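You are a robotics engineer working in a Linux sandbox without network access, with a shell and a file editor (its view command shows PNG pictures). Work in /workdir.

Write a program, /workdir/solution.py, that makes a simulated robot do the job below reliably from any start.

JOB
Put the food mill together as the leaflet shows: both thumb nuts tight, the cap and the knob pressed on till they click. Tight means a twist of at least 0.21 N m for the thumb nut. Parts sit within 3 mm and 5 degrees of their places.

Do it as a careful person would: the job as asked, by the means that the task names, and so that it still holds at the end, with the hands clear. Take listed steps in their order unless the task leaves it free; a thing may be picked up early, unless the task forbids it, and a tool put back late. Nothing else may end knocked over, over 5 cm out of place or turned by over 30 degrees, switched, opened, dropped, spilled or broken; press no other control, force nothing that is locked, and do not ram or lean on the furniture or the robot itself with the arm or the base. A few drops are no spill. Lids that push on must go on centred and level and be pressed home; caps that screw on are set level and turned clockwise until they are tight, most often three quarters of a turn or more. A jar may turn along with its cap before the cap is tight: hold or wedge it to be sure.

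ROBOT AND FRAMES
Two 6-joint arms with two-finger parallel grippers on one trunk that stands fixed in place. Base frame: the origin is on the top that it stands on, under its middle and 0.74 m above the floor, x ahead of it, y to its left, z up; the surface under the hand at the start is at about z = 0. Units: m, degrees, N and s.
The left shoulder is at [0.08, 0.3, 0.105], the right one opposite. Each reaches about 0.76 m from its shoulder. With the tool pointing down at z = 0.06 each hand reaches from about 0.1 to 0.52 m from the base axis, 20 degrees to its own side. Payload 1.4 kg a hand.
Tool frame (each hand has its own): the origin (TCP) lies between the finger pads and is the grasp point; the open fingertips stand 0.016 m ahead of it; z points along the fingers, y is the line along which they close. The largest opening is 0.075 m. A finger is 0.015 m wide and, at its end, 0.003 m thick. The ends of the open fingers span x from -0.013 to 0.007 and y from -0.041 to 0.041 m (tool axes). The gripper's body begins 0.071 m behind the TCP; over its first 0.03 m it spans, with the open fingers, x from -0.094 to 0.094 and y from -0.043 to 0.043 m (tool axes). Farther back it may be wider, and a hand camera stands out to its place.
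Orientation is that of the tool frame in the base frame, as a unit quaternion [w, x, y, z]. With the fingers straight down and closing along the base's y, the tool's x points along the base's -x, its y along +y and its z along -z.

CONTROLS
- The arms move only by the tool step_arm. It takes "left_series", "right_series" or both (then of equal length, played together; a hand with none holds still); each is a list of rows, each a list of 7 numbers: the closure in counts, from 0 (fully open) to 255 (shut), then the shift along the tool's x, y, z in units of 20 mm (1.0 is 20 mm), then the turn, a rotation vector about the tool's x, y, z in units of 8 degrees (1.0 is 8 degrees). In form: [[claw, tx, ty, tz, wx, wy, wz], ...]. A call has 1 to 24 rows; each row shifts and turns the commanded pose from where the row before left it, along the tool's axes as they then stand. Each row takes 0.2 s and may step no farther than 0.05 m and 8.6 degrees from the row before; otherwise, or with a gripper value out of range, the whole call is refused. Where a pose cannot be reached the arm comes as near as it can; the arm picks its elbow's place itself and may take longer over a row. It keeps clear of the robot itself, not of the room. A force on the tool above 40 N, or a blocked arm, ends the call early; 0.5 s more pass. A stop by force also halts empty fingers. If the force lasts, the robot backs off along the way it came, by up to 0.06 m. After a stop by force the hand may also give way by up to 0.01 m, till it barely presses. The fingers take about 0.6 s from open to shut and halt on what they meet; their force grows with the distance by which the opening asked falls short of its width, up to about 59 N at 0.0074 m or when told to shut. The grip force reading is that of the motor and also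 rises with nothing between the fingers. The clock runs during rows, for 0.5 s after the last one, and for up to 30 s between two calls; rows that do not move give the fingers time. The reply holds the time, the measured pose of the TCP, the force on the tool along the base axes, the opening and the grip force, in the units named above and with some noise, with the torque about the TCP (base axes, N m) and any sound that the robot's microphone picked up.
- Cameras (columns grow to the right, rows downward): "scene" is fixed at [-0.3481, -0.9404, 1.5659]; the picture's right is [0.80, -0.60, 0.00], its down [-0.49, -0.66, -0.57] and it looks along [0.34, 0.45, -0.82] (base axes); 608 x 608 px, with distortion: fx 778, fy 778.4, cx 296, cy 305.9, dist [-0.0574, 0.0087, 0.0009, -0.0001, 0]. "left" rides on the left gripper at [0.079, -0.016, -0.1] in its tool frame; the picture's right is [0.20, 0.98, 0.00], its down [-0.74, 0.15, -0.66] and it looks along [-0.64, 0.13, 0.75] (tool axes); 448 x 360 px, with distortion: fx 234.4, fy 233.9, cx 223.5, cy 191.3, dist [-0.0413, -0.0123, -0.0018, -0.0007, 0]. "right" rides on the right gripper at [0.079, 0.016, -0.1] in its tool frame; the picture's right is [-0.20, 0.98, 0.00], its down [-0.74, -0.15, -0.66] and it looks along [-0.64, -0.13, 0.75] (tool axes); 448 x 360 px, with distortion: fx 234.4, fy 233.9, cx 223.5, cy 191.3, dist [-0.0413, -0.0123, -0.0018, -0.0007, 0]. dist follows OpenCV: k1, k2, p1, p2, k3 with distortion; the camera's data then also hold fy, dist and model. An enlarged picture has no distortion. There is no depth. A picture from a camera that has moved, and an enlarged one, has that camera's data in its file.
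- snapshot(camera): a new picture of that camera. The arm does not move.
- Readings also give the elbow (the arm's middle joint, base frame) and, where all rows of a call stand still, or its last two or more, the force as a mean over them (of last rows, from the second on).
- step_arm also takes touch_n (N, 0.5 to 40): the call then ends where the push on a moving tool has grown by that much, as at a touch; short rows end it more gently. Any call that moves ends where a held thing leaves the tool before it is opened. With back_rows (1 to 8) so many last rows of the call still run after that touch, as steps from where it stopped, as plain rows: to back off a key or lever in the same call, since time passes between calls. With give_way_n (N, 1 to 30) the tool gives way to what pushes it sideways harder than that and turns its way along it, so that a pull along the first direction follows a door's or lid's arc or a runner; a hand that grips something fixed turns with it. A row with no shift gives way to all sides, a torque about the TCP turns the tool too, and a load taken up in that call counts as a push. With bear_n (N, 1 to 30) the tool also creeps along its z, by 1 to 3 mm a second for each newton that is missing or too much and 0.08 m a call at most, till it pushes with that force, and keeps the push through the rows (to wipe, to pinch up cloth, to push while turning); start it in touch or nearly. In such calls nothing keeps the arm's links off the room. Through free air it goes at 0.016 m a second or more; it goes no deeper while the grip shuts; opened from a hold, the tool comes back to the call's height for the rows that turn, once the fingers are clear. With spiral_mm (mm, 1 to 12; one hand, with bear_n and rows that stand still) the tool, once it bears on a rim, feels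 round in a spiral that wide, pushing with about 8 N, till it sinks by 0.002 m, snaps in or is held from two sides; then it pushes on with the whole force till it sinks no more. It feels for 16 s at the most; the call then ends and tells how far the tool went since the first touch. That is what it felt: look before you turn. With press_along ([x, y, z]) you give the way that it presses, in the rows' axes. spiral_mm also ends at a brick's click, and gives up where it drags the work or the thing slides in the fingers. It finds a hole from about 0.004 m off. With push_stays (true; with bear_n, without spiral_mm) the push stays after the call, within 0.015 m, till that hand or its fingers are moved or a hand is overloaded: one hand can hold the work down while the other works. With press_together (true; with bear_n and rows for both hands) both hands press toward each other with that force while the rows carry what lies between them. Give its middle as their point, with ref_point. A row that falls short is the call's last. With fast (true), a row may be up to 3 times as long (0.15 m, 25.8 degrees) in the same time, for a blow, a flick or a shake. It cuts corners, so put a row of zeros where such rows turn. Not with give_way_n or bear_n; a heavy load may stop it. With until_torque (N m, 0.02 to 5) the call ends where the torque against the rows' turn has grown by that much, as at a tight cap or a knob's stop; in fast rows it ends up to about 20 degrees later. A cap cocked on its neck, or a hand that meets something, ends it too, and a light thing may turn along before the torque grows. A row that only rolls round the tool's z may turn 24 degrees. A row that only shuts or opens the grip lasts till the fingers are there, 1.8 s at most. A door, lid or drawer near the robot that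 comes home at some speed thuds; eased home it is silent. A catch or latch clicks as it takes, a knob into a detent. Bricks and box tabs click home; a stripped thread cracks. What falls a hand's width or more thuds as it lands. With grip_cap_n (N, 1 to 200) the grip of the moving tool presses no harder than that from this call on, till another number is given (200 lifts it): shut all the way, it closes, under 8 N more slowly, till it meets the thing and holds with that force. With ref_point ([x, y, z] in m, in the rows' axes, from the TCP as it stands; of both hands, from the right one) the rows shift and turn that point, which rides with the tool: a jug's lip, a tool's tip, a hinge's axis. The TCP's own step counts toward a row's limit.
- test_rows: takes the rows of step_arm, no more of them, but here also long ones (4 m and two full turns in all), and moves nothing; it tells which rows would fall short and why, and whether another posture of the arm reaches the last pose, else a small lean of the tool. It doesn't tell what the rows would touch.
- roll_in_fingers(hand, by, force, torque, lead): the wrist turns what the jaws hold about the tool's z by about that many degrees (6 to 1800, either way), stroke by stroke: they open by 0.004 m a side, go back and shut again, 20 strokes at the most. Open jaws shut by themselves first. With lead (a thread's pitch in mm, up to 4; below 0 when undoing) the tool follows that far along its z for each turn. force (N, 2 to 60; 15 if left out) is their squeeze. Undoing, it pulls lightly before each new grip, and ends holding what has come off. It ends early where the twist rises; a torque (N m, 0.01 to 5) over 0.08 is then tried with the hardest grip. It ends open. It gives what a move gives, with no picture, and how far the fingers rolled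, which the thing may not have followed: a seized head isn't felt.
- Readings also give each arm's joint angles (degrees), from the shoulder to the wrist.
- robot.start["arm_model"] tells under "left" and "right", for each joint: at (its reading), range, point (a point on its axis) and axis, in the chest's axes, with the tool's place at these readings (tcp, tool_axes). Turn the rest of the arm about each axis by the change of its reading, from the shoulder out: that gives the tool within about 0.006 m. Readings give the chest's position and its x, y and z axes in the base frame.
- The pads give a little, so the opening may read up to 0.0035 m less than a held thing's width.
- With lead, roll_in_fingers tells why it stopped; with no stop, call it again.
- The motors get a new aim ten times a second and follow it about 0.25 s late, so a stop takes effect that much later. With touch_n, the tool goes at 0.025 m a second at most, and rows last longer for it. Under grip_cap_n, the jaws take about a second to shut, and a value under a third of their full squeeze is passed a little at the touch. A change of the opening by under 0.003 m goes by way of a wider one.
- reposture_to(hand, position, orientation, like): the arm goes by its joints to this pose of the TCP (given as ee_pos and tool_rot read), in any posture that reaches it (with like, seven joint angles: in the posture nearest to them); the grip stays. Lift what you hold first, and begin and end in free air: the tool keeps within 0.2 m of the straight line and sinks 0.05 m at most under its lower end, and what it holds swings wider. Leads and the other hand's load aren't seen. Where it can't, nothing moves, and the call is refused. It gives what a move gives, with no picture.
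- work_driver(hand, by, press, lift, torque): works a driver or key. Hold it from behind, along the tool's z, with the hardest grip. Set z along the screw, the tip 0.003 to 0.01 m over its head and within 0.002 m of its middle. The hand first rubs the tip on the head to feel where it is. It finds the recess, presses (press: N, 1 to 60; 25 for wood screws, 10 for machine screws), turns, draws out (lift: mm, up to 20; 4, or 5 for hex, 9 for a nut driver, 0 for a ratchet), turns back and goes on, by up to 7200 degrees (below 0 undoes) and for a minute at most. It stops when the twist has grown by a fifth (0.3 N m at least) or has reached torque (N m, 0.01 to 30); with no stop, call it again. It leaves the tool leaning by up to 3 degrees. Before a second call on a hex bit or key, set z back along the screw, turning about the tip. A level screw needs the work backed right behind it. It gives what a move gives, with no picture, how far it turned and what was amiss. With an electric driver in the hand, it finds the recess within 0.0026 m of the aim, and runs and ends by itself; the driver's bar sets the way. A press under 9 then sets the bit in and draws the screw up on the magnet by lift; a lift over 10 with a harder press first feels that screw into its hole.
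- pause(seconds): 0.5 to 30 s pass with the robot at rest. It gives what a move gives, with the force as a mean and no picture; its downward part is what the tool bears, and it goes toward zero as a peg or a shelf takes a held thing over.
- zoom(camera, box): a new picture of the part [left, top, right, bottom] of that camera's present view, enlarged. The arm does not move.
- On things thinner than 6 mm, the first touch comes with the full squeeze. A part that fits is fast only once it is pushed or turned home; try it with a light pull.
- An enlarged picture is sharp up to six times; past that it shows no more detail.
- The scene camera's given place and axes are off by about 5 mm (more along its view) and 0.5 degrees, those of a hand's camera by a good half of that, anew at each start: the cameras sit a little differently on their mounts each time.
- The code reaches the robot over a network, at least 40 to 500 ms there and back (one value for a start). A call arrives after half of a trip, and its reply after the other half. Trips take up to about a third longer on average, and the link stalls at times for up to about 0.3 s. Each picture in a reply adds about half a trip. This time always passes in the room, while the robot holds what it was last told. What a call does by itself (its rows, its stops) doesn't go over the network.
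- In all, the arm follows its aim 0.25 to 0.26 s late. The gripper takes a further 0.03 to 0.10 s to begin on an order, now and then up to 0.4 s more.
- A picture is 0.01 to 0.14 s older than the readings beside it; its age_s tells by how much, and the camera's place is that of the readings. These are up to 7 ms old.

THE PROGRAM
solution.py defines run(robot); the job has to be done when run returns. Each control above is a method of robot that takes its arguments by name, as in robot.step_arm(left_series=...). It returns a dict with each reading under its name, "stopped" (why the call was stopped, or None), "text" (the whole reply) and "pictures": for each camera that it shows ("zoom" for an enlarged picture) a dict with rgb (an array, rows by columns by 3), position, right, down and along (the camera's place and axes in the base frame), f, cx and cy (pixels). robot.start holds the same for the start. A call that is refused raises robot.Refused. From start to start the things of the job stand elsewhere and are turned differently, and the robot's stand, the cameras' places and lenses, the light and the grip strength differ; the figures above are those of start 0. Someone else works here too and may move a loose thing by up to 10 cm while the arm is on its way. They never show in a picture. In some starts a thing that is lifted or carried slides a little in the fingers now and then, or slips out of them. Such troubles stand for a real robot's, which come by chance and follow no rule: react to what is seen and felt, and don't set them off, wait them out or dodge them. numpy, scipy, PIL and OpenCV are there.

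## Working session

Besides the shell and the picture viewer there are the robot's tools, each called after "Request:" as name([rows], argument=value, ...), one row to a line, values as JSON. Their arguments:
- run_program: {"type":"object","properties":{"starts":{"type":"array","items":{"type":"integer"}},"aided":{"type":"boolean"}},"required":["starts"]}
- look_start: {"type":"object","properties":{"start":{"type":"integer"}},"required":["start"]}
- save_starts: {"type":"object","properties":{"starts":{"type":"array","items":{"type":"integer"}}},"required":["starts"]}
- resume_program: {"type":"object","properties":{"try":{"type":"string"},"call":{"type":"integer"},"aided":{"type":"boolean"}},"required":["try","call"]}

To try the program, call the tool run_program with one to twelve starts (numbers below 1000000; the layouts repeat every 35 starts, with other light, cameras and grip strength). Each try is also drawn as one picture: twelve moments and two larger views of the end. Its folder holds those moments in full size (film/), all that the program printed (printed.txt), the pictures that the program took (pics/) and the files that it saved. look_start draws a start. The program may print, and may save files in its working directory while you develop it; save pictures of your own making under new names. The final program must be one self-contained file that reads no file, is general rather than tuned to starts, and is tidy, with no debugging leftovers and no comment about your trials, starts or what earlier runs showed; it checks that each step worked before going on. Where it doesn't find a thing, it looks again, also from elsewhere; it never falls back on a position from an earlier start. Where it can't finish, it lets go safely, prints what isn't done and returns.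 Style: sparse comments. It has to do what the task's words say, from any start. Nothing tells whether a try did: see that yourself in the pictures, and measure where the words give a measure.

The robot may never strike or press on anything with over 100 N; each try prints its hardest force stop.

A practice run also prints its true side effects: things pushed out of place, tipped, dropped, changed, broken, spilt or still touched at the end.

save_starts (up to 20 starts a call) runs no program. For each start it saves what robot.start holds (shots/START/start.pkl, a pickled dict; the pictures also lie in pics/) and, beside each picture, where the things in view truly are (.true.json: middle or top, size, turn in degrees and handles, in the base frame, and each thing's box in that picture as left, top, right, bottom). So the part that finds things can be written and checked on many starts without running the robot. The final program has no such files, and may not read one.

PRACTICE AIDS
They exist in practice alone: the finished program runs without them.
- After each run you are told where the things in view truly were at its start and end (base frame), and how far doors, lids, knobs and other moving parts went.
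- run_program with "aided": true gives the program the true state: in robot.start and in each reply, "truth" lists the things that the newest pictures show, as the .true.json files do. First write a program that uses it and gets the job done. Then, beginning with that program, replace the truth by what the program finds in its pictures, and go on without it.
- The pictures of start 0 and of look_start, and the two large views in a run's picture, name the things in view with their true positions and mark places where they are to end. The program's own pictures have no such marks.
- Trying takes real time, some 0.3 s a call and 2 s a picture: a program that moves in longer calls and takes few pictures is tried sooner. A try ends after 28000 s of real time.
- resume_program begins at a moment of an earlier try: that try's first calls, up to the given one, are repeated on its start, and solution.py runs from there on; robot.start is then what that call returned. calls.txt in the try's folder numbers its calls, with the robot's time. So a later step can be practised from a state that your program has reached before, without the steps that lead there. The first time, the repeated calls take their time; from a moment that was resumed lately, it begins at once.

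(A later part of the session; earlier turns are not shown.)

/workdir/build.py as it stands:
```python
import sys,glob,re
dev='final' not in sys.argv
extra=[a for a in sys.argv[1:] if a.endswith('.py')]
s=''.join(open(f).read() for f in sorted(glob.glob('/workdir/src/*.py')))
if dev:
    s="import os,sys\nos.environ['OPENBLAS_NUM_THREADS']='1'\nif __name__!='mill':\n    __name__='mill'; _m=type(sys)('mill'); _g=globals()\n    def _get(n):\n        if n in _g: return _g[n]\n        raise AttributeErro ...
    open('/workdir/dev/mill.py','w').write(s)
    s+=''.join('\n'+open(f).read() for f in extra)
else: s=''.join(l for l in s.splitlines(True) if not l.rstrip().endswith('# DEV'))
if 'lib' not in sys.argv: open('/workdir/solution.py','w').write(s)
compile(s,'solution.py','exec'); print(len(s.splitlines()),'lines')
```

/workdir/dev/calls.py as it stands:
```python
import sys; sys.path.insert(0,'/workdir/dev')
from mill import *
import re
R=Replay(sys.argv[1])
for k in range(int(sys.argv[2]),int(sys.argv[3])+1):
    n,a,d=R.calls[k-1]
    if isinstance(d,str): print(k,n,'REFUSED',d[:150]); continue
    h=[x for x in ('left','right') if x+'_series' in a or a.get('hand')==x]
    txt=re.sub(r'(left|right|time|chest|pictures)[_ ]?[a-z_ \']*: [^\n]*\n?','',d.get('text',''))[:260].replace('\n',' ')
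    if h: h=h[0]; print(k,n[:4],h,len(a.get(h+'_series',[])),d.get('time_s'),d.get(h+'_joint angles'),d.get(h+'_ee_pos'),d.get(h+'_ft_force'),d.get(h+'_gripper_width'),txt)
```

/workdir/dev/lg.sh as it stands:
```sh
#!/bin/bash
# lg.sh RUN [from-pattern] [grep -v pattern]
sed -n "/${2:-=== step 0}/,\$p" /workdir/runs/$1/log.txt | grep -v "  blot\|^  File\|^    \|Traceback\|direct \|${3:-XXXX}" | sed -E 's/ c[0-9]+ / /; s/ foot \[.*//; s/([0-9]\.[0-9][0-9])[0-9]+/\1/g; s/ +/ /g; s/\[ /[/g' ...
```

```bash
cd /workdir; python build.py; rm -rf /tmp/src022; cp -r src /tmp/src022
```

```text
2683 lines
```

Request:
run_program(starts=[2,7,10,12,14,16,19,55,58,81,85,87], aided=true)

```text
start 2: the program ran to its end; ended at 220 s after 112 calls; force stops 0; side effects: none; picture: runs/022_start2/film.png
truly, at the start (base frame, m): catch bowl middle [0.392, -0.207, 0.039], turned -90.0 degrees; spacer tube middle [0.272, -0.147, 0.064], turned -90.0 degrees; spacer tube middle [0.207, -0.147, 0.064], turned -90.0 degrees; mill hopper middle [0.38, 0.323, 0.046], turned -90.0 degrees; sieve disc middle [0.195, 0.293, 0.028], turned 144.0 degrees; mill paddle middle [0.166, 0.473, 0.044], turned 171.0 degrees; thrust bush middle [0.124, -0.242, 0.014], turned 110.0 degrees; mill bridge middle [0.412, 0.038, 0.031], turned -90.0 degrees; mill crank middle [0.393, -0.337, 0.042], turned 0.0 degrees; thumb nut middle [0.474, -0.029, 0.025], turned -168.0 degrees; thumb nut middle [0.402, -0.109, 0.025], turned 2.0 degrees; spindle cap middle [0.23, -0.366, 0.025], turned -170.0 degrees; crank knob middle [0.108, -0.122, 0.021], turned -177.0 degrees; yellow t-shirt middle [0.608, -0.29, 0.039]; shirt basket middle [0.599, -0.3, 0.033], turned -90.0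 degrees; red napkin middle [0.353, 0.562, 0.035]
truly, at the end (base frame, m): catch bowl middle [0.32, -0.246, 0.039], turned -90.0 degrees; spacer tube middle [0.272, -0.147, 0.064], turned -90.0 degrees; spacer tube middle [0.207, -0.147, 0.064], turned -90.0 degrees; mill hopper middle [0.38, 0.323, 0.046], turned -90.0 degrees; sieve disc middle [0.195, 0.293, 0.028], turned 144.0 degrees; mill paddle middle [0.166, 0.473, 0.044], turned 171.0 degrees; thrust bush middle [0.124, -0.242, 0.014], turned 110.0 degrees; mill bridge middle [0.412, 0.038, 0.031], turned -90.0 degrees; mill crank middle [0.393, -0.337, 0.042], turned 0.0 degrees; thumb nut middle [0.474, -0.029, 0.025], turned -168.0 degrees; thumb nut middle [0.402, -0.109, 0.025], turned 2.0 degrees; spindle cap middle [0.23, -0.366, 0.025], turned -170.0 degrees; crank knob middle [0.108, -0.122, 0.021], turned -177.0 degrees; red napkin middle [0.353, 0.562, 0.035]; blue tea towel middle [0.407, 0.594, 0.019]; linen basket middle [0.427, 0.573, 0.033], turned 0.0 degrees
FAILED

start 7: the program ran to its end; ended at 1719 s after 905 calls; force stops 0; side effects: none; picture: runs/022_start7/film.png
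truly, at the start (base frame, m): catch bowl middle [0.402, -0.508, 0.039], turned -90.0 degrees; spacer tube middle [0.272, -0.447, 0.064], turned -90.0 degrees; spacer tube middle [0.207, -0.447, 0.064], turned -90.0 degrees; mill hopper middle [0.38, 0.023, 0.046], turned -90.0 degrees; sieve disc middle [0.205, -0.049, 0.028], turned 35.0 degrees; thrust bush middle [0.134, -0.603, 0.011], turned 102.0 degrees; mill bridge middle [0.412, -0.262, 0.031], turned -90.0 degrees; mill crank middle [0.393, -0.637, 0.042], turned 0.0 degrees; thumb nut middle [0.138, -0.417, 0.009], turned -76.0 degrees; thumb nut middle [0.124, -0.486, 0.009], turned 57.0 degrees; spindle cap middle [0.174, -0.542, 0.025], turned -90.0 degrees; crank knob middle [0.31, -0.702, 0.021], turned 179.0 degrees; blue tea towel middle [0.407, 0.294, 0.019]; red napkin middle [0.353, 0.262, 0.035]; linen basket middle [0.427, 0.273, 0.033], turned 0.0 degrees; green dish cloth middle [0.489, 0.277, 0.032]
truly, at the end (base frame, m): catch bowl middle [0.257, -0.262, 0.051], turned 48.0 degrees; spacer tube middle [0.257, -0.16, 0.075], turned -18.0 degrees; spacer tube middle [0.257, -0.364, 0.075], turned -57.0 degrees; mill hopper middle [0.257, -0.262, 0.097], turned -90.0 degrees; sieve disc middle [0.256, -0.263, 0.082], turned -7.0 degrees; mill paddle middle [0.256, -0.262, 0.117], turned -87.0 degrees; thrust bush middle [0.256, -0.262, 0.113], turned -40.0 degrees; mill bridge middle [0.256, -0.262, 0.132], turned -90.0 degrees; mill crank middle [0.259, -0.232, 0.154], turned 85.0 degrees; thumb nut middle [0.257, -0.16, 0.146], turned -87.0 degrees; thumb nut middle [0.257, -0.364, 0.146], turned 79.0 degrees; spindle cap middle [0.256, -0.262, 0.16], turned -12.0 degrees; crank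 knob middle [0.262, -0.2, 0.169], turned -97.0 degrees; mill foot middle [0.257, -0.262, 0.085], turned -90.0 degrees; mill board middle [0.322, -0.262, 0.016], turned -90.0 degrees; red napkin middle [0.353, 0.262, 0.035]
The food mill is put together.

start 10: the program ran to its end; ended at 2540 s after 1116 calls; force stops 0; side effects: none; picture: runs/022_start10/film.png
truly, at the start (base frame, m): catch bowl middle [0.392, -0.507, 0.039], turned -90.0 degrees; spacer tube middle [0.272, -0.447, 0.064], turned -90.0 degrees; spacer tube middle [0.207, -0.447, 0.064], turned -90.0 degrees; mill hopper middle [0.38, 0.023, 0.046], turned -90.0 degrees; sieve disc middle [0.136, -0.054, 0.021], turned 113.0 degrees; mill paddle middle [0.188, 0.146, 0.059], turned 171.0 degrees; thrust bush middle [0.443, -0.718, 0.014], turned 177.0 degrees; mill bridge middle [0.412, -0.262, 0.031], turned -90.0 degrees; mill crank middle [0.393, -0.637, 0.042], turned 0.0 degrees; thumb nut middle [0.474, -0.256, 0.025], turned 53.0 degrees; thumb nut middle [0.139, -0.461, 0.015], turned 84.0 degrees; spindle cap middle [0.421, -0.408, 0.025], turned -140.0 degrees; crank knob middle [0.235, -0.74, 0.021], turned 39.0 degrees; blue tea towel middle [0.407, 0.294, 0.019]; red napkin middle [0.353, 0.262, 0.035]; linen basket middle [0.427, 0.273, 0.033], turned 0.0 degrees
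truly, at the end (base frame, m): catch bowl middle [0.257, -0.262, 0.051], turned 41.0 degrees; spacer tube middle [0.257, -0.16, 0.075], turned -30.0 degrees; spacer tube middle [0.258, -0.364, 0.076], turned -57.0 degrees; mill hopper middle [0.257, -0.261, 0.097], turned -91.0 degrees; sieve disc middle [0.256, -0.262, 0.082], turned 82.0 degrees; mill paddle middle [0.255, -0.262, 0.117], turned 90.0 degrees; thrust bush middle [0.256, -0.262, 0.113], turned -121.0 degrees; mill bridge middle [0.257, -0.261, 0.132], turned -91.0 degrees; mill crank middle [0.392, -0.637, 0.042], turned 0.0 degrees; thumb nut middle [0.257, -0.16, 0.146], turned 121.0 degrees; thumb nut middle [0.257, -0.364, 0.146], turned 76.0 degrees; spindle cap middle [0.421, -0.408, 0.025], turned -140.0 degrees; crank knob middle [0.235, -0.74, 0.021], turned 39.0 degrees; mill foot middle [0.257, -0.262, 0.085], turned -90.0 degrees; mill board middle [0.322, -0.262, 0.016], turned -90.0 degrees; red napkin middle [0.353, 0.262, 0.035]
Not done: a thumb nut is not tight. Parts still to be put on: crank, knob, cap.

start 12: the program ran to its end; ended at 1569 s after 956 calls; force stops 0; side effects: none; picture: runs/022_start12/film.png
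truly, at the start (base frame, m): catch bowl middle [0.392, -0.307, 0.039], turned -90.0 degrees; spacer tube middle [0.272, -0.247, 0.064], turned -90.0 degrees; spacer tube middle [0.207, -0.247, 0.064], turned -90.0 degrees; mill hopper middle [0.342, 0.23, 0.046], turned -91.0 degrees; sieve disc middle [0.176, 0.353, 0.027], turned 11.0 degrees; mill paddle middle [0.112, 0.123, 0.043], turned -150.0 degrees; thrust bush middle [0.467, -0.157, 0.03], turned 105.0 degrees; mill bridge middle [0.412, -0.062, 0.031], turned -90.0 degrees; mill crank middle [0.393, -0.437, 0.042], turned 0.0 degrees; thumb nut middle [0.371, -0.534, 0.009], turned -67.0 degrees; thumb nut middle [0.308, -0.452, 0.025], turned 127.0 degrees; crank knob middle [0.194, -0.524, 0.021], turned 57.0 degrees; red napkin middle [0.353, 0.462, 0.035]; linen basket middle [0.427, 0.473, 0.033], turned 0.0 degrees; green dish cloth middle [0.489, 0.477, 0.032]; blue tea towel middle [0.407, 0.494, 0.019]
truly, at the end (base frame, m): catch bowl middle [0.257, -0.062, 0.051], turned -17.0 degrees; spacer tube middle [0.258, 0.04, 0.075], turned -33.0 degrees; spacer tube middle [0.258, -0.163, 0.075], turned -48.0 degrees; mill hopper middle [0.258, -0.062, 0.097], turned -90.0 degrees; sieve disc middle [0.258, -0.061, 0.082], turned -123.0 degrees; mill paddle middle [0.258, -0.061, 0.117], turned 149.0 degrees; thrust bush middle [0.258, -0.062, 0.113], turned 104.0 degrees; mill bridge middle [0.258, -0.062, 0.132], turned -90.0 degrees; mill crank middle [0.273, -0.034, 0.153], turned 63.0 degrees; thumb nut middle [0.257, -0.164, 0.146], turned -83.0 degrees; thumb nut middle [0.257, 0.04, 0.146], turned -170.0 degrees; spindle cap middle [0.258, -0.061, 0.16], turned -173.0 degrees;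 crank knob middle [0.288, -0.005, 0.168], turned 165.0 degrees; red napkin middle [0.353, 0.462, 0.035]; blue tea towel middle [0.407, 0.494, 0.019]; linen basket middle [0.427, 0.473, 0.033], turned 0.0 degrees
The food mill is put together.

start 14: the program ran to its end; ended at 1515 s after 958 calls; force stops 0; side effects: none; picture: runs/022_start14/film.png
truly, at the start (base frame, m): catch bowl middle [0.392, -0.507, 0.039], turned -90.0 degrees; spacer tube middle [0.272, -0.447, 0.064], turned -90.0 degrees; spacer tube middle [0.207, -0.447, 0.064], turned -90.0 degrees; mill hopper middle [0.358, 0.02, 0.046], turned 180.0 degrees; sieve disc middle [0.157, -0.054, 0.025], turned -163.0 degrees; mill paddle middle [0.139, 0.082, 0.045], turned -125.0 degrees; thrust bush middle [0.209, -0.702, 0.014], turned -133.0 degrees; mill bridge middle [0.412, -0.262, 0.031], turned -90.0 degrees; mill crank middle [0.393, -0.637, 0.042], turned 0.0 degrees; thumb nut middle [0.13, -0.469, 0.009], turned -46.0 degrees; thumb nut middle [0.287, -0.664, 0.025], turned -48.0 degrees; spindle cap middle [0.294, -0.613, 0.025], turned -3.0 degrees; crank knob middle [0.112, -0.535, 0.021], turned -33.0 degrees; red napkin middle [0.353, 0.262, 0.035]; blue tea towel middle [0.407, 0.294, 0.019]; linen basket middle [0.427, 0.273, 0.033], turned 0.0 degrees
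truly, at the end (base frame, m): catch bowl middle [0.257, -0.262, 0.051], turned 30.0 degrees; spacer tube middle [0.257, -0.16, 0.075], turned -19.0 degrees; spacer tube middle [0.257, -0.364, 0.075], turned -75.0 degrees; mill hopper middle [0.256, -0.261, 0.097], turned 90.0 degrees; sieve disc middle [0.256, -0.26, 0.082], turned 149.0 degrees; mill paddle middle [0.257, -0.259, 0.117], turned -180.0 degrees; thrust bush middle [0.256, -0.26, 0.113], turned -42.0 degrees; mill bridge middle [0.256, -0.261, 0.132], turned -90.0 degrees; mill crank middle [0.256, -0.228, 0.154], turned 91.0 degrees; thumb nut middle [0.257, -0.16, 0.146], turned 36.0 degrees; thumb nut middle [0.257, -0.364, 0.146], turned -39.0 degrees; spindle cap middle [0.257, -0.259, 0.16], turned 74.0 degrees; crank knob middle [0.255, -0.196, 0.169], turned 73.0 degrees; mill foot middle [0.257, -0.262, 0.085], turned -90.0 degrees; mill board middle [0.322, -0.262, 0.016], turned -90.0 degrees; red napkin middle [0.353, 0.262, 0.035]
The food mill is put together.

start 16: the program ran to its end; ended at 2641 s after 1424 calls; force stops 0; side effects: none; picture: runs/022_start16/film.png
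truly, at the start (base frame, m): catch bowl middle [0.392, -0.507, 0.039], turned -90.0 degrees; spacer tube middle [0.272, -0.447, 0.064], turned -90.0 degrees; spacer tube middle [0.207, -0.447, 0.064], turned -90.0 degrees; mill hopper middle [0.407, 0.0, 0.046], turned 86.0 degrees; sieve disc middle [0.136, -0.069, 0.021], turned -11.0 degrees; mill paddle middle [0.12, 0.132, 0.046], turned -143.0 degrees; thrust bush middle [0.259, -0.639, 0.03], turned -19.0 degrees; mill bridge middle [0.412, -0.262, 0.031], turned -90.0 degrees; mill crank middle [0.393, -0.637, 0.042], turned 0.0 degrees; thumb nut middle [0.19, -0.608, 0.025], turned 27.0 degrees; thumb nut middle [0.206, -0.717, 0.009], turned 4.0 degrees; spindle cap middle [0.399, -0.731, 0.009], turned -36.0 degrees; crank knob middle [0.346, -0.735, 0.021], turned -87.0 degrees; red napkin middle [0.353, 0.262, 0.035]; blue tea towel middle [0.407, 0.294, 0.019]; linen basket middle [0.427, 0.273, 0.033], turned 0.0 degrees
truly, at the end (base frame, m): catch bowl middle [0.257, -0.261, 0.051], turned -2.0 degrees; spacer tube middle [0.258, -0.16, 0.075], turned -22.0 degrees; spacer tube middle [0.257, -0.364, 0.075], turned -37.0 degrees; mill hopper middle [0.256, -0.262, 0.097], turned 90.0 degrees; sieve disc middle [0.257, -0.262, 0.082], turned -63.0 degrees; mill paddle middle [0.257, -0.262, 0.117], turned 94.0 degrees; thrust bush middle [0.256, -0.262, 0.113], turned 78.0 degrees; mill bridge middle [0.256, -0.261, 0.132], turned -90.0 degrees; mill crank middle [0.254, -0.232, 0.154], turned 94.0 degrees; thumb nut middle [0.257, -0.16, 0.146], turned 72.0 degrees; thumb nut middle [0.257, -0.364, 0.146], turned -5.0 degrees; spindle cap middle [0.257, -0.262, 0.16], turned 28.0 degrees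; crank knob middle [0.252, -0.2, 0.169], turned -53.0 degrees; mill foot middle [0.257, -0.262, 0.085], turned -90.0 degrees; mill board middle [0.322, -0.262, 0.016], turned -90.0 degrees; red napkin middle [0.353, 0.262, 0.035]
The food mill is put together.

start 19: the program ran to its end; ended at 1445 s after 898 calls; force stops 0; side effects: none; picture: runs/022_start19/film.png
truly, at the start (base frame, m): catch bowl middle [0.392, -0.507, 0.039], turned -90.0 degrees; spacer tube middle [0.272, -0.447, 0.064], turned -90.0 degrees; spacer tube middle [0.207, -0.447, 0.064], turned -90.0 degrees; mill hopper middle [0.38, 0.023, 0.046], turned -90.0 degrees; sieve disc middle [0.14, -0.027, 0.022], turned -166.0 degrees; mill paddle middle [0.136, 0.121, 0.051], turned 139.0 degrees; thrust bush middle [0.145, -0.536, 0.011], turned -102.0 degrees; mill bridge middle [0.412, -0.262, 0.031], turned -90.0 degrees; mill crank middle [0.393, -0.637, 0.042], turned 0.0 degrees; thumb nut middle [0.45, -0.702, 0.009], turned -136.0 degrees; thumb nut middle [0.257, -0.723, 0.009], turned 34.0 degrees; spindle cap middle [0.108, -0.526, 0.009], turned -165.0 degrees; crank knob middle [0.29, -0.649, 0.037], turned -26.0 degrees; blue tea towel middle [0.407, 0.294, 0.019]; red napkin middle [0.353, 0.262, 0.035]; linen basket middle [0.427, 0.273, 0.033], turned 0.0 degrees
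truly, at the end (base frame, m): catch bowl middle [0.257, -0.262, 0.051], turned 30.0 degrees; spacer tube middle [0.257, -0.16, 0.075], turned -24.0 degrees; spacer tube middle [0.257, -0.364, 0.075], turned -36.0 degrees; mill hopper middle [0.257, -0.261, 0.097], turned -90.0 degrees; sieve disc middle [0.257, -0.26, 0.082], turned 144.0 degrees; mill paddle middle [0.257, -0.261, 0.117], turned 91.0 degrees; thrust bush middle [0.258, -0.261, 0.113], turned 95.0 degrees; mill bridge middle [0.256, -0.262, 0.132], turned -90.0 degrees; mill crank middle [0.256, -0.23, 0.154], turned 91.0 degrees; thumb nut middle [0.257, -0.364, 0.146], turned -133.0 degrees; thumb nut middle [0.257, -0.16, 0.146], turned 50.0 degrees; spindle cap middle [0.257, -0.261, 0.16], turned -58.0 degrees; crank knob middle [0.256, -0.198, 0.169], turned 66.0 degrees; mill foot middle [0.257, -0.262, 0.085], turned -90.0 degrees; mill board middle [0.322, -0.262, 0.016], turned -90.0 degrees; red napkin middle [0.353, 0.262, 0.035]
The food mill is put together.

start 55: the program ran to its end; ended at 1523 s after 847 calls; force stops 0; side effects: none; picture: runs/022_start55/film.png
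truly, at the start (base frame, m): catch bowl middle [0.392, -0.507, 0.039], turned -90.0 degrees; spacer tube middle [0.272, -0.447, 0.064], turned -90.0 degrees; spacer tube middle [0.207, -0.447, 0.064], turned -90.0 degrees; mill hopper middle [0.38, 0.023, 0.046], turned -90.0 degrees; sieve disc middle [0.197, -0.05, 0.028], turned 114.0 degrees; mill paddle middle [0.141, 0.131, 0.052], turned -19.0 degrees; thrust bush middle [0.36, -0.395, 0.03], turned 126.0 degrees; mill bridge middle [0.412, -0.262, 0.031], turned -90.0 degrees; mill crank middle [0.393, -0.637, 0.042], turned 0.0 degrees; thumb nut middle [0.184, -0.653, 0.025], turned 57.0 degrees; thumb nut middle [0.282, -0.713, 0.009], turned 11.0 degrees; spindle cap middle [0.248, -0.649, 0.025], turned 77.0 degrees; crank knob middle [0.285, -0.511, 0.037], turned -131.0 degrees; red napkin middle [0.353, 0.262, 0.035]; blue tea towel middle [0.407, 0.294, 0.019]; linen basket middle [0.427, 0.273, 0.033], turned 0.0 degrees
truly, at the end (base frame, m): catch bowl middle [0.257, -0.262, 0.051], turned 43.0 degrees; spacer tube middle [0.257, -0.16, 0.075], turned -24.0 degrees; spacer tube middle [0.257, -0.363, 0.075], turned -74.0 degrees; mill hopper middle [0.256, -0.263, 0.097], turned -90.0 degrees; sieve disc middle [0.255, -0.263, 0.082], turned 69.0 degrees; mill paddle middle [0.256, -0.263, 0.117], turned -90.0 degrees; thrust bush middle [0.255, -0.263, 0.113], turned 98.0 degrees; mill bridge middle [0.257, -0.262, 0.132], turned -90.0 degrees; mill crank middle [0.254, -0.233, 0.154], turned 91.0 degrees; thumb nut middle [0.257, -0.16, 0.146], turned 120.0 degrees; thumb nut middle [0.257, -0.364, 0.146], turned -89.0 degrees; spindle cap middle [0.256, -0.263, 0.16], turned 153.0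 degrees; crank knob middle [0.254, -0.201, 0.169], turned -55.0 degrees; mill foot middle [0.257, -0.262, 0.085], turned -90.0 degrees; mill board middle [0.322, -0.262, 0.016], turned -90.0 degrees; red napkin middle [0.353, 0.262, 0.035]
The food mill is put together.

start 58: the program ran to its end; ended at 1825 s after 1067 calls; force stops 0; side effects: none; picture: runs/022_start58/film.png
truly, at the start (base frame, m): catch bowl middle [0.392, -0.507, 0.039], turned -90.0 degrees; spacer tube middle [0.272, -0.447, 0.064], turned -90.0 degrees; spacer tube middle [0.207, -0.447, 0.064], turned -90.0 degrees; mill hopper middle [0.38, 0.023, 0.046], turned -90.0 degrees; sieve disc middle [0.135, -0.058, 0.021], turned -9.0 degrees; mill paddle middle [0.134, 0.131, 0.044], turned -133.0 degrees; thrust bush middle [0.389, -0.703, 0.014], turned 82.0 degrees; mill bridge middle [0.412, -0.262, 0.031], turned -90.0 degrees; mill crank middle [0.393, -0.637, 0.042], turned 0.0 degrees; thumb nut middle [0.214, -0.751, 0.009], turned 30.0 degrees; thumb nut middle [0.288, -0.664, 0.025], turned 103.0 degrees; spindle cap middle [0.153, -0.574, 0.009], turned -178.0 degrees; crank knob middle [0.191, -0.716, 0.015], turned 16.0 degrees; red napkin middle [0.353, 0.262, 0.035]; blue tea towel middle [0.407, 0.294, 0.019]; linen basket middle [0.427, 0.273, 0.033], turned 0.0 degrees
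truly, at the end (base frame, m): catch bowl middle [0.257, -0.261, 0.051], turned 44.0 degrees; spacer tube middle [0.258, -0.16, 0.075], turned -26.0 degrees; spacer tube middle [0.257, -0.364, 0.075], turned -51.0 degrees; mill hopper middle [0.258, -0.262, 0.097], turned -90.0 degrees; sieve disc middle [0.258, -0.263, 0.082], turned -44.0 degrees; mill paddle middle [0.257, -0.262, 0.117], turned 85.0 degrees; thrust bush middle [0.257, -0.263, 0.113], turned 123.0 degrees; mill bridge middle [0.257, -0.263, 0.132], turned -91.0 degrees; mill crank middle [0.261, -0.231, 0.154], turned 85.0 degrees; thumb nut middle [0.257, -0.364, 0.146], turned -11.0 degrees; thumb nut middle [0.257, -0.16, 0.146], turned 125.0 degrees; spindle cap middle [0.257, -0.262, 0.16], turned -169.0 degrees; crank knob middle [0.264, -0.199, 0.169], turned 52.0 degrees; mill foot middle [0.257, -0.262, 0.085], turned -90.0 degrees; mill board middle [0.322, -0.262, 0.016], turned -90.0 degrees; red napkin middle [0.353, 0.262, 0.035]
The food mill is put together.

start 81: the program ran to its end; ended at 1965 s after 957 calls; force stops 0; side effects: none; picture: runs/022_start81/film.png
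truly, at the start (base frame, m): catch bowl middle [0.392, -0.507, 0.039], turned -90.0 degrees; spacer tube middle [0.272, -0.447, 0.064], turned -90.0 degrees; spacer tube middle [0.207, -0.447, 0.064], turned -90.0 degrees; mill hopper middle [0.38, 0.023, 0.046], turned -90.0 degrees; sieve disc middle [0.195, -0.05, 0.028], turned 28.0 degrees; mill paddle middle [0.178, 0.077, 0.059], turned 10.0 degrees; thrust bush middle [0.147, -0.596, 0.014], turned -84.0 degrees; mill bridge middle [0.412, -0.262, 0.031], turned -90.0 degrees; mill crank middle [0.393, -0.637, 0.042], turned 0.0 degrees; thumb nut middle [0.381, -0.734, 0.009], turned 91.0 degrees; thumb nut middle [0.142, -0.501, 0.009], turned 92.0 degrees; spindle cap middle [0.132, -0.351, 0.009], turned -170.0 degrees; crank knob middle [0.32, -0.699, 0.021], turned -17.0 degrees; blue tea towel middle [0.407, 0.294, 0.019]; red napkin middle [0.353, 0.262, 0.035]; linen basket middle [0.427, 0.273, 0.033], turned 0.0 degrees
truly, at the end (base frame, m): catch bowl middle [0.257, -0.262, 0.051], turned 43.0 degrees; spacer tube middle [0.258, -0.16, 0.075], turned -31.0 degrees; spacer tube middle [0.257, -0.365, 0.075], turned -63.0 degrees; mill hopper middle [0.257, -0.263, 0.097], turned -90.0 degrees; sieve disc middle [0.256, -0.263, 0.082], turned -19.0 degrees; mill paddle middle [0.257, -0.263, 0.117], turned -93.0 degrees; thrust bush middle [0.257, -0.262, 0.113], turned -71.0 degrees; mill bridge middle [0.257, -0.263, 0.132], turned -91.0 degrees; mill crank middle [0.257, -0.232, 0.154], turned 88.0 degrees; thumb nut middle [0.257, -0.364, 0.146], turned 92.0 degrees; thumb nut middle [0.257, -0.16, 0.146], turned -119.0 degrees; spindle cap middle [0.257, -0.263, 0.16], turned -30.0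 degrees; crank knob middle [0.258, -0.2, 0.169], turned 70.0 degrees; mill foot middle [0.257, -0.262, 0.085], turned -90.0 degrees; red napkin middle [0.353, 0.262, 0.035]; mill board middle [0.322, -0.262, 0.016], turned -90.0 degrees
The food mill is put together.

start 85: the program ran to its end; ended at 2024 s after 1169 calls; force stops 0; side effects: none; picture: runs/022_start85/film.png
truly, at the start (base frame, m): catch bowl middle [0.379, -0.508, 0.039], turned 93.0 degrees; spacer tube middle [0.272, -0.447, 0.064], turned -90.0 degrees; spacer tube middle [0.207, -0.447, 0.064], turned -90.0 degrees; mill hopper middle [0.38, 0.023, 0.046], turned -90.0 degrees; sieve disc middle [0.22, -0.074, 0.028], turned 87.0 degrees; mill paddle middle [0.132, 0.067, 0.045], turned 79.0 degrees; thrust bush middle [0.131, -0.598, 0.011], turned -89.0 degrees; mill bridge middle [0.412, -0.262, 0.031], turned -90.0 degrees; mill crank middle [0.393, -0.637, 0.042], turned 0.0 degrees; thumb nut middle [0.264, -0.735, 0.009], turned 171.0 degrees; thumb nut middle [0.146, -0.29, 0.009], turned 98.0 degrees; spindle cap middle [0.38, -0.71, 0.009], turned 10.0 degrees; crank knob middle [0.23, -0.708, 0.015], turned -55.0 degrees; red napkin middle [0.353, 0.262, 0.035]; blue tea towel middle [0.407, 0.294, 0.019]; linen basket middle [0.427, 0.273, 0.033], turned 0.0 degrees
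truly, at the end (base frame, m): catch bowl middle [0.258, -0.262, 0.052], turned -142.0 degrees; spacer tube middle [0.258, -0.161, 0.075], turned -29.0 degrees; spacer tube middle [0.257, -0.364, 0.076], turned -51.0 degrees; mill hopper middle [0.258, -0.263, 0.097], turned -90.0 degrees; sieve disc middle [0.259, -0.264, 0.082], turned 1.0 degrees; mill paddle middle [0.258, -0.264, 0.117], turned 0.0 degrees; thrust bush middle [0.259, -0.264, 0.113], turned 25.0 degrees; mill bridge middle [0.257, -0.263, 0.132], turned -90.0 degrees; mill crank middle [0.393, -0.637, 0.042], turned 0.0 degrees; thumb nut middle [0.257, -0.16, 0.146], turned 170.0 degrees; spindle cap middle [0.38, -0.71, 0.009], turned 10.0 degrees; crank knob middle [0.23, -0.708, 0.015], turned -55.0 degrees; mill foot middle [0.257, -0.262, 0.085], turned -90.0 degrees; mill board middle [0.322, -0.262, 0.016], turned -90.0 degrees; red napkin middle [0.353, 0.262, 0.035]; pitted date middle [0.239, 0.572, 0.019], turned -3.0 degrees
Not done: the nut is not to be found. Parts still to be put on: nut, crank, knob, cap.

start 87: the program ran to its end; ended at 1028 s after 674 calls; force stops 0; side effects: none; picture: runs/022_start87/film.png
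truly, at the start (base frame, m): catch bowl middle [0.392, -0.507, 0.039], turned -90.0 degrees; spacer tube middle [0.272, -0.447, 0.064], turned -90.0 degrees; spacer tube middle [0.207, -0.447, 0.064], turned -90.0 degrees; mill hopper middle [0.38, 0.023, 0.046], turned -90.0 degrees; sieve disc middle [0.232, -0.057, 0.028], turned -90.0 degrees; mill paddle middle [0.182, 0.078, 0.059], turned -10.0 degrees; thrust bush middle [0.353, -0.7, 0.014], turned -39.0 degrees; mill bridge middle [0.412, -0.262, 0.031], turned -90.0 degrees; mill crank middle [0.393, -0.637, 0.042], turned 0.0 degrees; thumb nut middle [0.154, -0.529, 0.012], turned -15.0 degrees; spindle cap middle [0.143, -0.316, 0.009], turned 170.0 degrees; crank knob middle [0.134, -0.614, 0.021], turned 157.0 degrees; blue tea towel middle [0.407, 0.294, 0.019]; red napkin middle [0.353, 0.262, 0.035]; linen basket middle [0.427, 0.273, 0.033], turned 0.0 degrees; green dish cloth middle [0.489, 0.277, 0.032]
truly, at the end (base frame, m): catch bowl middle [0.257, -0.262, 0.051], turned 38.0 degrees; spacer tube middle [0.258, -0.16, 0.076], turned -24.0 degrees; spacer tube middle [0.257, -0.364, 0.076], turned -39.0 degrees; mill hopper middle [0.257, -0.261, 0.098], turned -90.0 degrees; sieve disc middle [0.256, -0.261, 0.083], turned -128.0 degrees; mill paddle middle [0.256, -0.261, 0.118], turned -90.0 degrees; thrust bush middle [0.257, -0.261, 0.113], turned 41.0 degrees; mill bridge middle [0.258, -0.263, 0.132], turned -90.0 degrees; mill crank middle [0.394, -0.632, 0.042], turned -9.0 degrees; thumb nut middle [0.154, -0.529, 0.012], turned -15.0 degrees; thumb nut middle [0.257, -0.16, 0.153], turned 57.0 degrees; crank knob middle [0.134, -0.614, 0.021], turned 157.0 degrees;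 mill foot middle [0.257, -0.262, 0.085], turned -90.0 degrees; mill board middle [0.322, -0.262, 0.016], turned -90.0 degrees; red napkin middle [0.353, 0.262, 0.035]; pitted date middle [0.239, 0.572, 0.019], turned -3.0 degrees
Not done: a thumb nut is not tight. Parts still to be put on: nut, crank, knob, cap.
```

```bash
cd /workdir; tail -25 runs/022_start2/log.txt | cut -c1-160; for s in 7 10 12 14 16 19 55 58 81 85 87; do echo "--- $s"; grep -h "TROUBLE\|HEARD thud\|fell short" runs/022_start$s/log.txt | cut -c1-110 | head -14; done
```

```text
  File "solution.py", line 2385, in mount
    return self.insert(plan.arm, seat, twist)
           ~~~~~~~~~~~^^^^^^^^^^^^^^^^^^^^^^^
  File "solution.py", line 2318, in insert
    self.hover(arm, seat, twist)
    ~~~~~~~~~~^^^^^^^^^^^^^^^^^^
  File "solution.py", line 2213, in hover
    self.measure(arm, self.held(arm), seat)
    ~~~~~~~~~~~~^^^^^^^^^^^^^^^^^^^^^^^^^^^
  File "solution.py", line 2151, in measure
    carry(stack + [part] * (not holding), best_step(stack, own, others, lattice(7 * MM, 0.75 * MM), MM))
                                          ~~~~~~~~~^^^^^^^^^^^^^^^^^^^^^^^^^^^^^^^^^^^^^^^^^^^^^^^^^^^^
  File "solution.py", line 515, in best_step
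    outlines = [o for o in (Outline(view, body, others, 90) for view in views for body in bodies) if len(o) > 5]
                           ^^^^^^^^^^^^^^^^^^^^^^^^^^^^^^^^^^^^^^^^^^^^^^^^^^^^^^^^^^^^^^^^^^^^^^
  File "solution.py", line 515, in <genexpr>
    outlines = [o for o in (Outline(view, body, others, 90) for view in views for body in bodies) if len(o) > 5]
                            ~~~~~~~^^^^^^^^^^^^^^^^^^^^^^^^
  File "solution.py", line 336, in __init__
    at = np.arange(1, ends[-1], max(2.5, ends[-1] / (8 * count)))
                      ~~~~^^^^
IndexError: index -1 is out of bounds for axis 0 with size 0

 207.9 #106 c27 in hand tube 0.855 moved [ 0.731 -0.178 -0.48 ] [ 0.118 -0.38  -0.114] [0.367]
 219.6 #112 c28 END
--- 7
 473.6 #248 c34 fell short [-0.012  0.598 -0.409 -5.24   0.979  0.859]
1447.5 #762 c59 TROUBLE the fingers are blocked at the crank
1505.8 #795 c61 TROUBLE the seat of the crank is out of reach
--- 10
1525.8 #733 c60 TROUBLE the nut does not go down onto its seat
--- 12
--- 14
--- 16
 370.7 #198 c31 TROUBLE the bowl is no longer where it was
1958.9 #1064 c86 TROUBLE the crank does not go down onto its seat
2267.3 #1207 c93 TROUBLE the crank does not go down onto its seat
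2316.3 #1234 c95 TROUBLE the fingers are blocked at the crank
2488.3 #1337 c102 TROUBLE the fingers are blocked at the knob
--- 19
--- 55
--- 58
 567.0 #348 c41 TROUBLE the fingers are blocked at the paddle
 808.0 #511 c52 TROUBLE the nut is no longer where it was
1410.4 #832 c77 TROUBLE the knob is no longer where it was
1485.5 #874 c79 TROUBLE the knob does not click home
1554.6 #904 c81 TROUBLE the knob does not click home
--- 81
--- 85
 207.3 #107 c27 TROUBLE the right hand lost what it held
 512.7 #312 c39 TROUBLE the sieve is no longer where it was
 671.3 #411 c44 TROUBLE the paddle has slipped out of the fingers
1145.8 #717 c74 TROUBLE there is no way to grasp the nut
1156.6 #725 c77 TROUBLE there is no way to grasp the nut
1177.4 #736 c81 TROUBLE there is no way to grasp the nut
1188.2 #744 c84 TROUBLE there is no way to grasp the nut
--- 87
 266.2 #141 c29 TROUBLE the cap is no longer where it was
 951.8 #634 c59 TROUBLE the fingers missed the nut
 973.4 #646 c59 TROUBLE the fingers missed the nut
 995.2 #658 c60 TROUBLE the fingers missed the nut
1017.3 #670 c61 TROUBLE the fingers missed the nut
```

```bash
cd /workdir; grep -n "Traceback" runs/022_start2/log.txt; W=170 dev/lg.sh 022_start2 "parts" "zzz" | head -24 | cut -c1-260; python dev/calls.py 022_start2 98 112
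```

```text
56: 201.0 #103 c27 Traceback (most recent call last):
 151.5 #82 parts bowl[0.39 -0.20 0.04 ] bridge[0.41 0.03 0.02] hopper[0.38 0.32 0.04] sieve[0.19 0.29 0.02] paddle[0.16 0.47 0.04] tube[0.27 -0.14 0.06] tube[0.21 -0.14 0
 151.5 #82 later knob 0.47 0.47
 151.5 #82 later bush 2.70 2.70
 151.5 #82 later nut 0.78 0.78
 151.5 #82 later nut 2.12 2.12
 151.5 #82 later cap 1.08 1.08
 151.5 #82 === step 0 tube
 177.8 #88 inspect tube 0.88 [0.27 -0.14 0.06] [-2.30 1.38 0.70] 0.39
 177.8 #88 plan tube 3.04 right True pitch 30.00 False None
 184.3 #92 pregrasp tube 0.75 [2.11 -2.46 0.03] [-0.63]
 188.9 #94 at grasp [0.06 -0.66 0.16] [-1.1 0.7 1.3]
 190.1 #95 gripped 20.90 [-0.06 -0.48 -0.37]
 194.0 #98 in hand tube 0.84 moved [-0.51 -0.04 -0.28] [-0.51 0.68 0.30] [-0.23]
 194.0 #99 stack [np.float64(0.9)] [0.40 -0.55] 0.04
IndexError: index -1 is out of bounds for axis 0 with size 0

 207.9 #106 in hand tube 0.85 moved [0.73 -0.17 -0.48 ] [0.11 -0.38 -0.11] [0.36]
 219.6 #112 END
100 step right 24 200.0 [67.7, 44.5, 0.0, 15.6, 85.9, 94.3, 4.8] [0.2521, 0.146, 0.2436] [-0.1, -0.9, -0.5] 0.0209 
101 step right 2 201.0 [68.4, 45.1, 0.0, 14.8, 86.2, 94.5, 5.1] [0.2477, 0.1489, 0.2426] [-0.1, -0.8, -0.2] 0.0209 
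104 step right 24 206.9 [38.5, -22.8, 0.0, 126.5, 42.2, 89.7, -4.1] [0.2711, -0.135, 0.1246] [1.2, 1.7, 1.1] 0.0209 
105 step right 2 207.9 [37.8, -24.0, 0.0, 128.6, 41.4, 89.4, -4.5] [0.2687, -0.1403, 0.1188] [0.1, 1.7, -0.7] 0.0209 
107 step right 7 210.2 [37.7, -23.1, 0.0, 133.5, 35.7, 89.0, -3.8] [0.2698, -0.138, 0.0954] [0.0, 0.0, 0.6] 0.0209 
108 step right 2 211.3 [38.0, -22.6, 0.0, 134.2, 34.5, 89.1, -4.1] [0.2701, -0.1367, 0.0902] [-0.1, -0.4, 1.6] 0.0209 
109 step right 3 212.5 [38.0, -22.6, 0.0, 134.2, 34.5, 89.1, -4.0] [0.27, -0.1366, 0.0904] [1.3, 0.2, 0.5] 0.0209 
110 step right 2 213.8 [37.9, -22.6, 0.0, 134.2, 34.5, 89.0, -4.0] [0.2703, -0.1369, 0.0904] [0.3, -0.2, 0.0] 0.0378 
111 step right 9 216.2 [37.4, -28.6, 0.0, 128.6, 46.5, 89.1, -4.2] [0.252, -0.1538, 0.1288] [0.3, 0.1, -1.4] 0.0378 
112 step right 14 219.6 [-25.6, -38.0, 0.0, 110.5, 77.1, 89.5, -2.7] [0.2013, -0.3684, 0.2143] [-0.1, -0.8, -0.1] 0.0378 
```

```bash
cd /workdir; W=150 dev/lg.sh 022_start10 "=== step 8" "held\|slid" | awk '/turned/{n++; if(n%6!=1) next} {print}' | tail -n +12 | head -90
```

```text
1071.2 #522 pecked 15.73 [0.5 -0.8] [1.5 -1.8 17.7]
1074.0 #526 measure nut [1, 1, 1] 0.75 0.76 moved [-0.05 0.43 -0.45] [-0.58 -0.21 -0.16] st [-2.5 1.4 -0.3]
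1074.0 #526 reached 8.03
1082.9 #532 measure nut [1, 1, 1] 0.88 0.77 moved [1.31 -0.49 -1.04] [1.16 -0.30 0.12 ] st [-2. 1. -0.8]
1082.9 #532 seated? nut 0.88 0.66 [7.39] 0.98
1082.9 #533 stack [np.float64(0.81)] [0.20 -0.47] -0.18
1094.6 #538 measure nut [1, 1] 0.92 0.75 moved [-0.62 0.28 0.17] [-1.15 0.43 0.23] st [-1.6 0.8 -0.1]
1094.6 #538 stroke right 33
1112.5 #543 turned [-0.2 -0.8 21.3] 0.06 nut [257. -160. 153.] yaw -64.0 tilt 0 z [0.14, 0.16] ; nut [139. -461. 15.] yaw 84.0 tilt 90 z [-0.00, 0.03]
1205.6 #573 turned [-1.2 -0.8 21.6] 0.07 nut [257. -160. 148.] yaw -67.0 tilt 0 z [0.13, 0.15] ; nut [139. -461. 15.] yaw 84.0 tilt 90 z [-0.00, 0.03]
1254.5 #588 stopped: stopped in row 4 (right hand): the torque grew by the amount asked; the commanded pose is now the measured one
1263.2 #593 tighten 3.00 1.75 0.17 nut [257. -160. 146.] yaw 151.0 tilt 0 z [0.13, 0.15] ; nut [139. -461. 15.] yaw 84.0 tilt 90 z [-0.00, 0.03]
1264.9 #594 tighten 5.50 1.68 0.20 nut [257. -160. 146.] yaw 148.0 tilt 0 z [0.13, 0.15] ; nut [139. -461. 15.] yaw 84.0 tilt 90 z [-0.00, 0.03]
1266.6 #595 tighten 8.00 1.55 0.19 nut [257. -160. 146.] yaw 145.0 tilt 0 z [0.13, 0.15] ; nut [139. -461. 15.] yaw 84.0 tilt 90 z [-0.00, 0.03]
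1268.2 #596 tighten 10.50 1.75 0.20 nut [257. -160. 146.] yaw 143.0 tilt 0 z [0.13, 0.15] ; nut [139. -461. 15.] yaw 84.0 tilt 90 z [-0.00, 0.03]
1269.8 #597 tighten 13.00 2.17 0.24 nut [257. -160. 146.] yaw 141.0 tilt 0 z [0.13, 0.15] ; nut [139. -461. 15.] yaw 84.0 tilt 90 z [-0.00, 0.03]
1271.4 #598 tighten 15.50 2.15 0.29 nut [257. -160. 146.] yaw 138.0 tilt 0 z [0.13, 0.15] ; nut [139. -461. 15.] yaw 84.0 tilt 90 z [-0.00, 0.03]
1273.0 #599 tighten 18.00 2.45 0.24 nut [257. -160. 146.] yaw 136.0 tilt 0 z [0.13, 0.15] ; nut [139. -461. 15.] yaw 84.0 tilt 90 z [-0.00, 0.03]
1274.6 #600 tighten 20.50 2.25 0.38 nut [257. -160. 146.] yaw 134.0 tilt 0 z [0.13, 0.15] ; nut [139. -461. 15.] yaw 84.0 tilt 90 z [-0.00, 0.03]
1276.3 #601 tighten 23.00 2.80 0.35 nut [257. -160. 146.] yaw 132.0 tilt 0 z [0.13, 0.15] ; nut [139. -461. 15.] yaw 84.0 tilt 90 z [-0.00, 0.03]
1278.0 #602 tighten 25.50 2.93 0.36 nut [257. -160. 146.] yaw 130.0 tilt 0 z [0.13, 0.15] ; nut [139. -461. 15.] yaw 84.0 tilt 90 z [-0.00, 0.03]
1279.6 #603 tighten 28.00 2.87 0.44 nut [257. -160. 146.] yaw 127.0 tilt 0 z [0.13, 0.15] ; nut [139. -461. 15.] yaw 84.0 tilt 90 z [-0.00, 0.03]
1281.2 #604 tighten 30.50 3.28 0.44 nut [257. -160. 146.] yaw 125.0 tilt 0 z [0.13, 0.15] ; nut [139. -461. 15.] yaw 84.0 tilt 90 z [-0.00, 0.03]
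1290.9 #608 stopped: stopped in row 3 (right hand): the torque grew by the amount asked; the commanded pose is now the measured one
1300.0 #613 tighten 3.00 2.62 0.33 nut [257. -160. 146.] yaw 125.0 tilt 0 z [0.13, 0.15] ; nut [139. -461. 15.] yaw 84.0 tilt 90 z [-0.00, 0.03]
1301.6 #614 tighten 5.50 3.18 0.44 nut [257. -160. 146.] yaw 123.0 tilt 0 z [0.13, 0.15] ; nut [139. -461. 15.] yaw 84.0 tilt 90 z [-0.00, 0.03]
1303.2 #615 tighten 8.00 3.52 0.61 nut [257. -160. 146.] yaw 121.0 tilt 0 z [0.13, 0.15] ; nut [139. -461. 15.] yaw 84.0 tilt 90 z [-0.00, 0.03]
1309.3 #620 measure nut [1, 1] 0.96 0.71 moved [-1.01 -1.45 -0.23] [-0.10 0.00 -1.24] st [-2.3 -0.5 0.5]
1309.3 #620 seated? nut 0.96 0.81 [0.39] 0.33
1309.3 #620 TRUE nut [257. -160. 146.] yaw 121.0 tilt 0 z [0.13, 0.15] ; nut [139. -461. 15.] yaw 84.0 tilt 90 z [-0.00, 0.03]
1309.3 #620 === step 9 nut
1326.0 #629 inspect nut 0.48 [0.13 -0.46 0.01] [-4.33 -0.14 2.88] 85.38
1326.0 #629 plan nut 9.22 right False pitch 52.50 False None
1333.9 #632 pregrasp nut 0.36 [-1.72 0.31 0.00] [1.91]
1343.4 #637 at grasp [0.26 -0.59 3.74] [9.6 -2.3 14.1]
1345.1 #638 gripped 28.50 [-0.82 2.34 3.56]
1349.8 #641 in hand nut 0.61 moved [4.80 1.94 0.27] [-0.51 -0.32 -0.20] [2.14]
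1361.0 #645 in hand nut 0.51 moved [-0.01 0.42 -0.48] [-0.28 0.14 -0.25] [2.98]
1388.8 #660 inspect nut 0.75 [0.22 -0.55 0.02] [-1.16 1.22 -7.19] 0.78
1388.8 #660 plan nut 2.99 right True pitch 0.00 False None
1397.3 #663 pregrasp nut 0.67 [-2.13 1.49 0.00] [-0.22]
1405.9 #667 at grasp [0.10 -0.14 2.88] [1.4 -1.5 9.2]
1407.6 #668 gripped 29.10 [-2.88 -1.75 2.64]
1412.1 #671 in hand nut 0.81 moved [1.57 -0.88 -1.13] [-0.45 -0.21 0.27 ] [-0.22]
1412.1 #672 stack [np.float64(0.84)] [-0.09 0.67] 0.06
1426.0 #678 measure nut [1, 1, 1] 0.62 0.85 moved [0.34 -0.62 -0.71] [-0.17 -0.31 -0.51] st [-1.3 1.5 -1. ]
1431.0 #682 measure nut [1, 1, 1] 0.63 0.83 moved [-0.25 0.11 -0.43] [0.19 0.19 -0.07] st [-2.3 1.3 -1.1]
1436.7 #684 line up 0.85 [6.08] settled 0.57
1450.6 #691 pecked 11.89 [-0.2 -1.2] [-1.1 -1.2 14. ]
1453.4 #695 measure nut [1, 1, 1] 0.71 0.86 moved [0.12 -0.27 0.39 ] [0.07 -0.05 0.03] st [-1. 0.4 -1.3]
1453.4 #695 reached 12.53
1464.3 #701 measure nut [1, 1, 1] 0.64 0.84 moved [-0.25 0.06 -0.12] [0.04 -0.27 -0.03] st [-2.5 1.2 -1. ]
1472.1 #704 line up 2.62 [4.10] settled 0.19
1480.4 #708 pecked 12.43 [-1.2 -0.4] [-1. -0.2 15. ]
1483.4 #712 measure nut [1, 1, 1] 0.68 0.86 moved [0.27 0.02 -0.00] [0.13 0.23 -0.04] st [-1.4 1.3 -1.6]
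1483.4 #712 reached 12.81
1493.3 #718 measure nut [1, 1, 1] 0.62 0.84 moved [0.36 -0.00 -0.34] [0.16 -0.09 0.37 ] st [-2.3 1.4 -0.9]
1501.2 #721 line up 3.02 [3.16] settled 0.28
1512.1 #726 pecked 11.76 [0.6 -1.1] [0.7 -1.1 14.3]
1515.1 #730 measure nut [1, 1, 1] 0.67 0.84 moved [-0.53 0.23 0.33] [-0.20 0.04 -0.00] st [-1.5 0.8 -1.3]
1515.1 #730 reached 12.70
1525.8 #733 TROUBLE the nut does not go down onto its seat
1539.2 #738 stack [np.float64(0.83)] [-0.04 0.00] -0.01
1551.6 #744 measure nut [1, 1, 1] 0.66 0.83 moved [0.28 -0.14 0.04] [0.20 -0.07 -0.16] st [-1.2 2. -0.8]
1556.5 #748 measure nut [1, 1, 1] 0.61 0.85 moved [-0.06 -0.27 -0.08] [0.20 0.05 0.20] st [-1.9 1.9 -0.9]
1560.7 #749 line up 0.83 [7.54] settled 0.07
1574.6 #756 pecked 12.15 [0.8 -0.6] [0.9 -1. 14. ]
1577.4 #760 measure nut [1, 1, 1] 0.68 0.87 moved [-0.09 0.34 0.16] [-0.25 0.01 -0.15] st [-0.9 0.6 -1.3]
1577.4 #760 reached 12.56
1588.2 #766 measure nut [1, 1, 1] 0.64 0.84 moved [0.06 -0.38 0.29] [0.13 -0.42 0. ] st [-2.7 1.2 -1. ]
1600.2 #772 line up 2.95 [4.74] settled 0.57
1608.6 #776 pecked 12.68 [0.2 -0.9] [0.1 -0.4 15.4]
1620.0 #782 pecked 12.84 [0.9 -1.6] [0.8 -2.2 15.3]
1628.2 #786 pecked 12.52 [-1.1 -1. ] [-1.3 -0.7 14.7]
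1638.0 #791 pecked 12.68 [-0.8 1.8] [-0.3 1.7 14.7]
1649.1 #797 pecked 12.59 [-0.7 -2. ] [-0.4 -2.2 15.3]
1658.7 #802 pecked 12.54 [-0.1 -2.1] [-0.1 -2.2 15.2]
1661.8 #806 measure nut [1, 1, 1] 0.66 0.87 moved [0.20 0.10 -0.14] [-0.24 0.11 -0.18] st [-1.2 0.4 -1.7]
1661.8 #806 reached 12.92
1671.9 #812 measure nut [1, 1, 1] 0.62 0.85 moved [0.40 -0.30 -0.43] [0.10 -0.39 0.35 ] st [-2.6 1. -1. ]
1681.2 #816 line up 4.53 [3.51] settled 0.38
1681.2 #819 measure nut [1, 1, 1] 0.64 0.86 moved [-0.56 0.41 0.09] [0.24 0.32 0.24] st [-2.5 2. -0.6]
1681.2 #819 line up 0.51 [2.18] settled 0.54
1686.9 #823 measure nut [1, 1, 1] 0.65 0.88 moved [0.07 0.24 -0.05] [0.26 0.32 0.05] st [-1.5 1.3 -0.6]
1686.9 #823 reached 7.48
1694.2 #828 measure nut [1, 1, 1] 0.25 0.85 moved [-3.80 2.44 -2.85 ] [-0.68 -2.73 0.47] st [-1.4 1.2 -1.4]
1694.2 #828 seated? nut 0.25 4.22 [5.41] 2.79
1700.2 #831 measure nut [1, 1] 0.34 0.85 moved [1.01 -1.28 -1.83] [0.30 0.27 -0.43] st [-0.6 0.7 -2.7]
1700.2 #831 seated? nut 0.34 3.38 [4.71] 2.29
1700.2 #832 stack [] [0. 0.] 0.00
```

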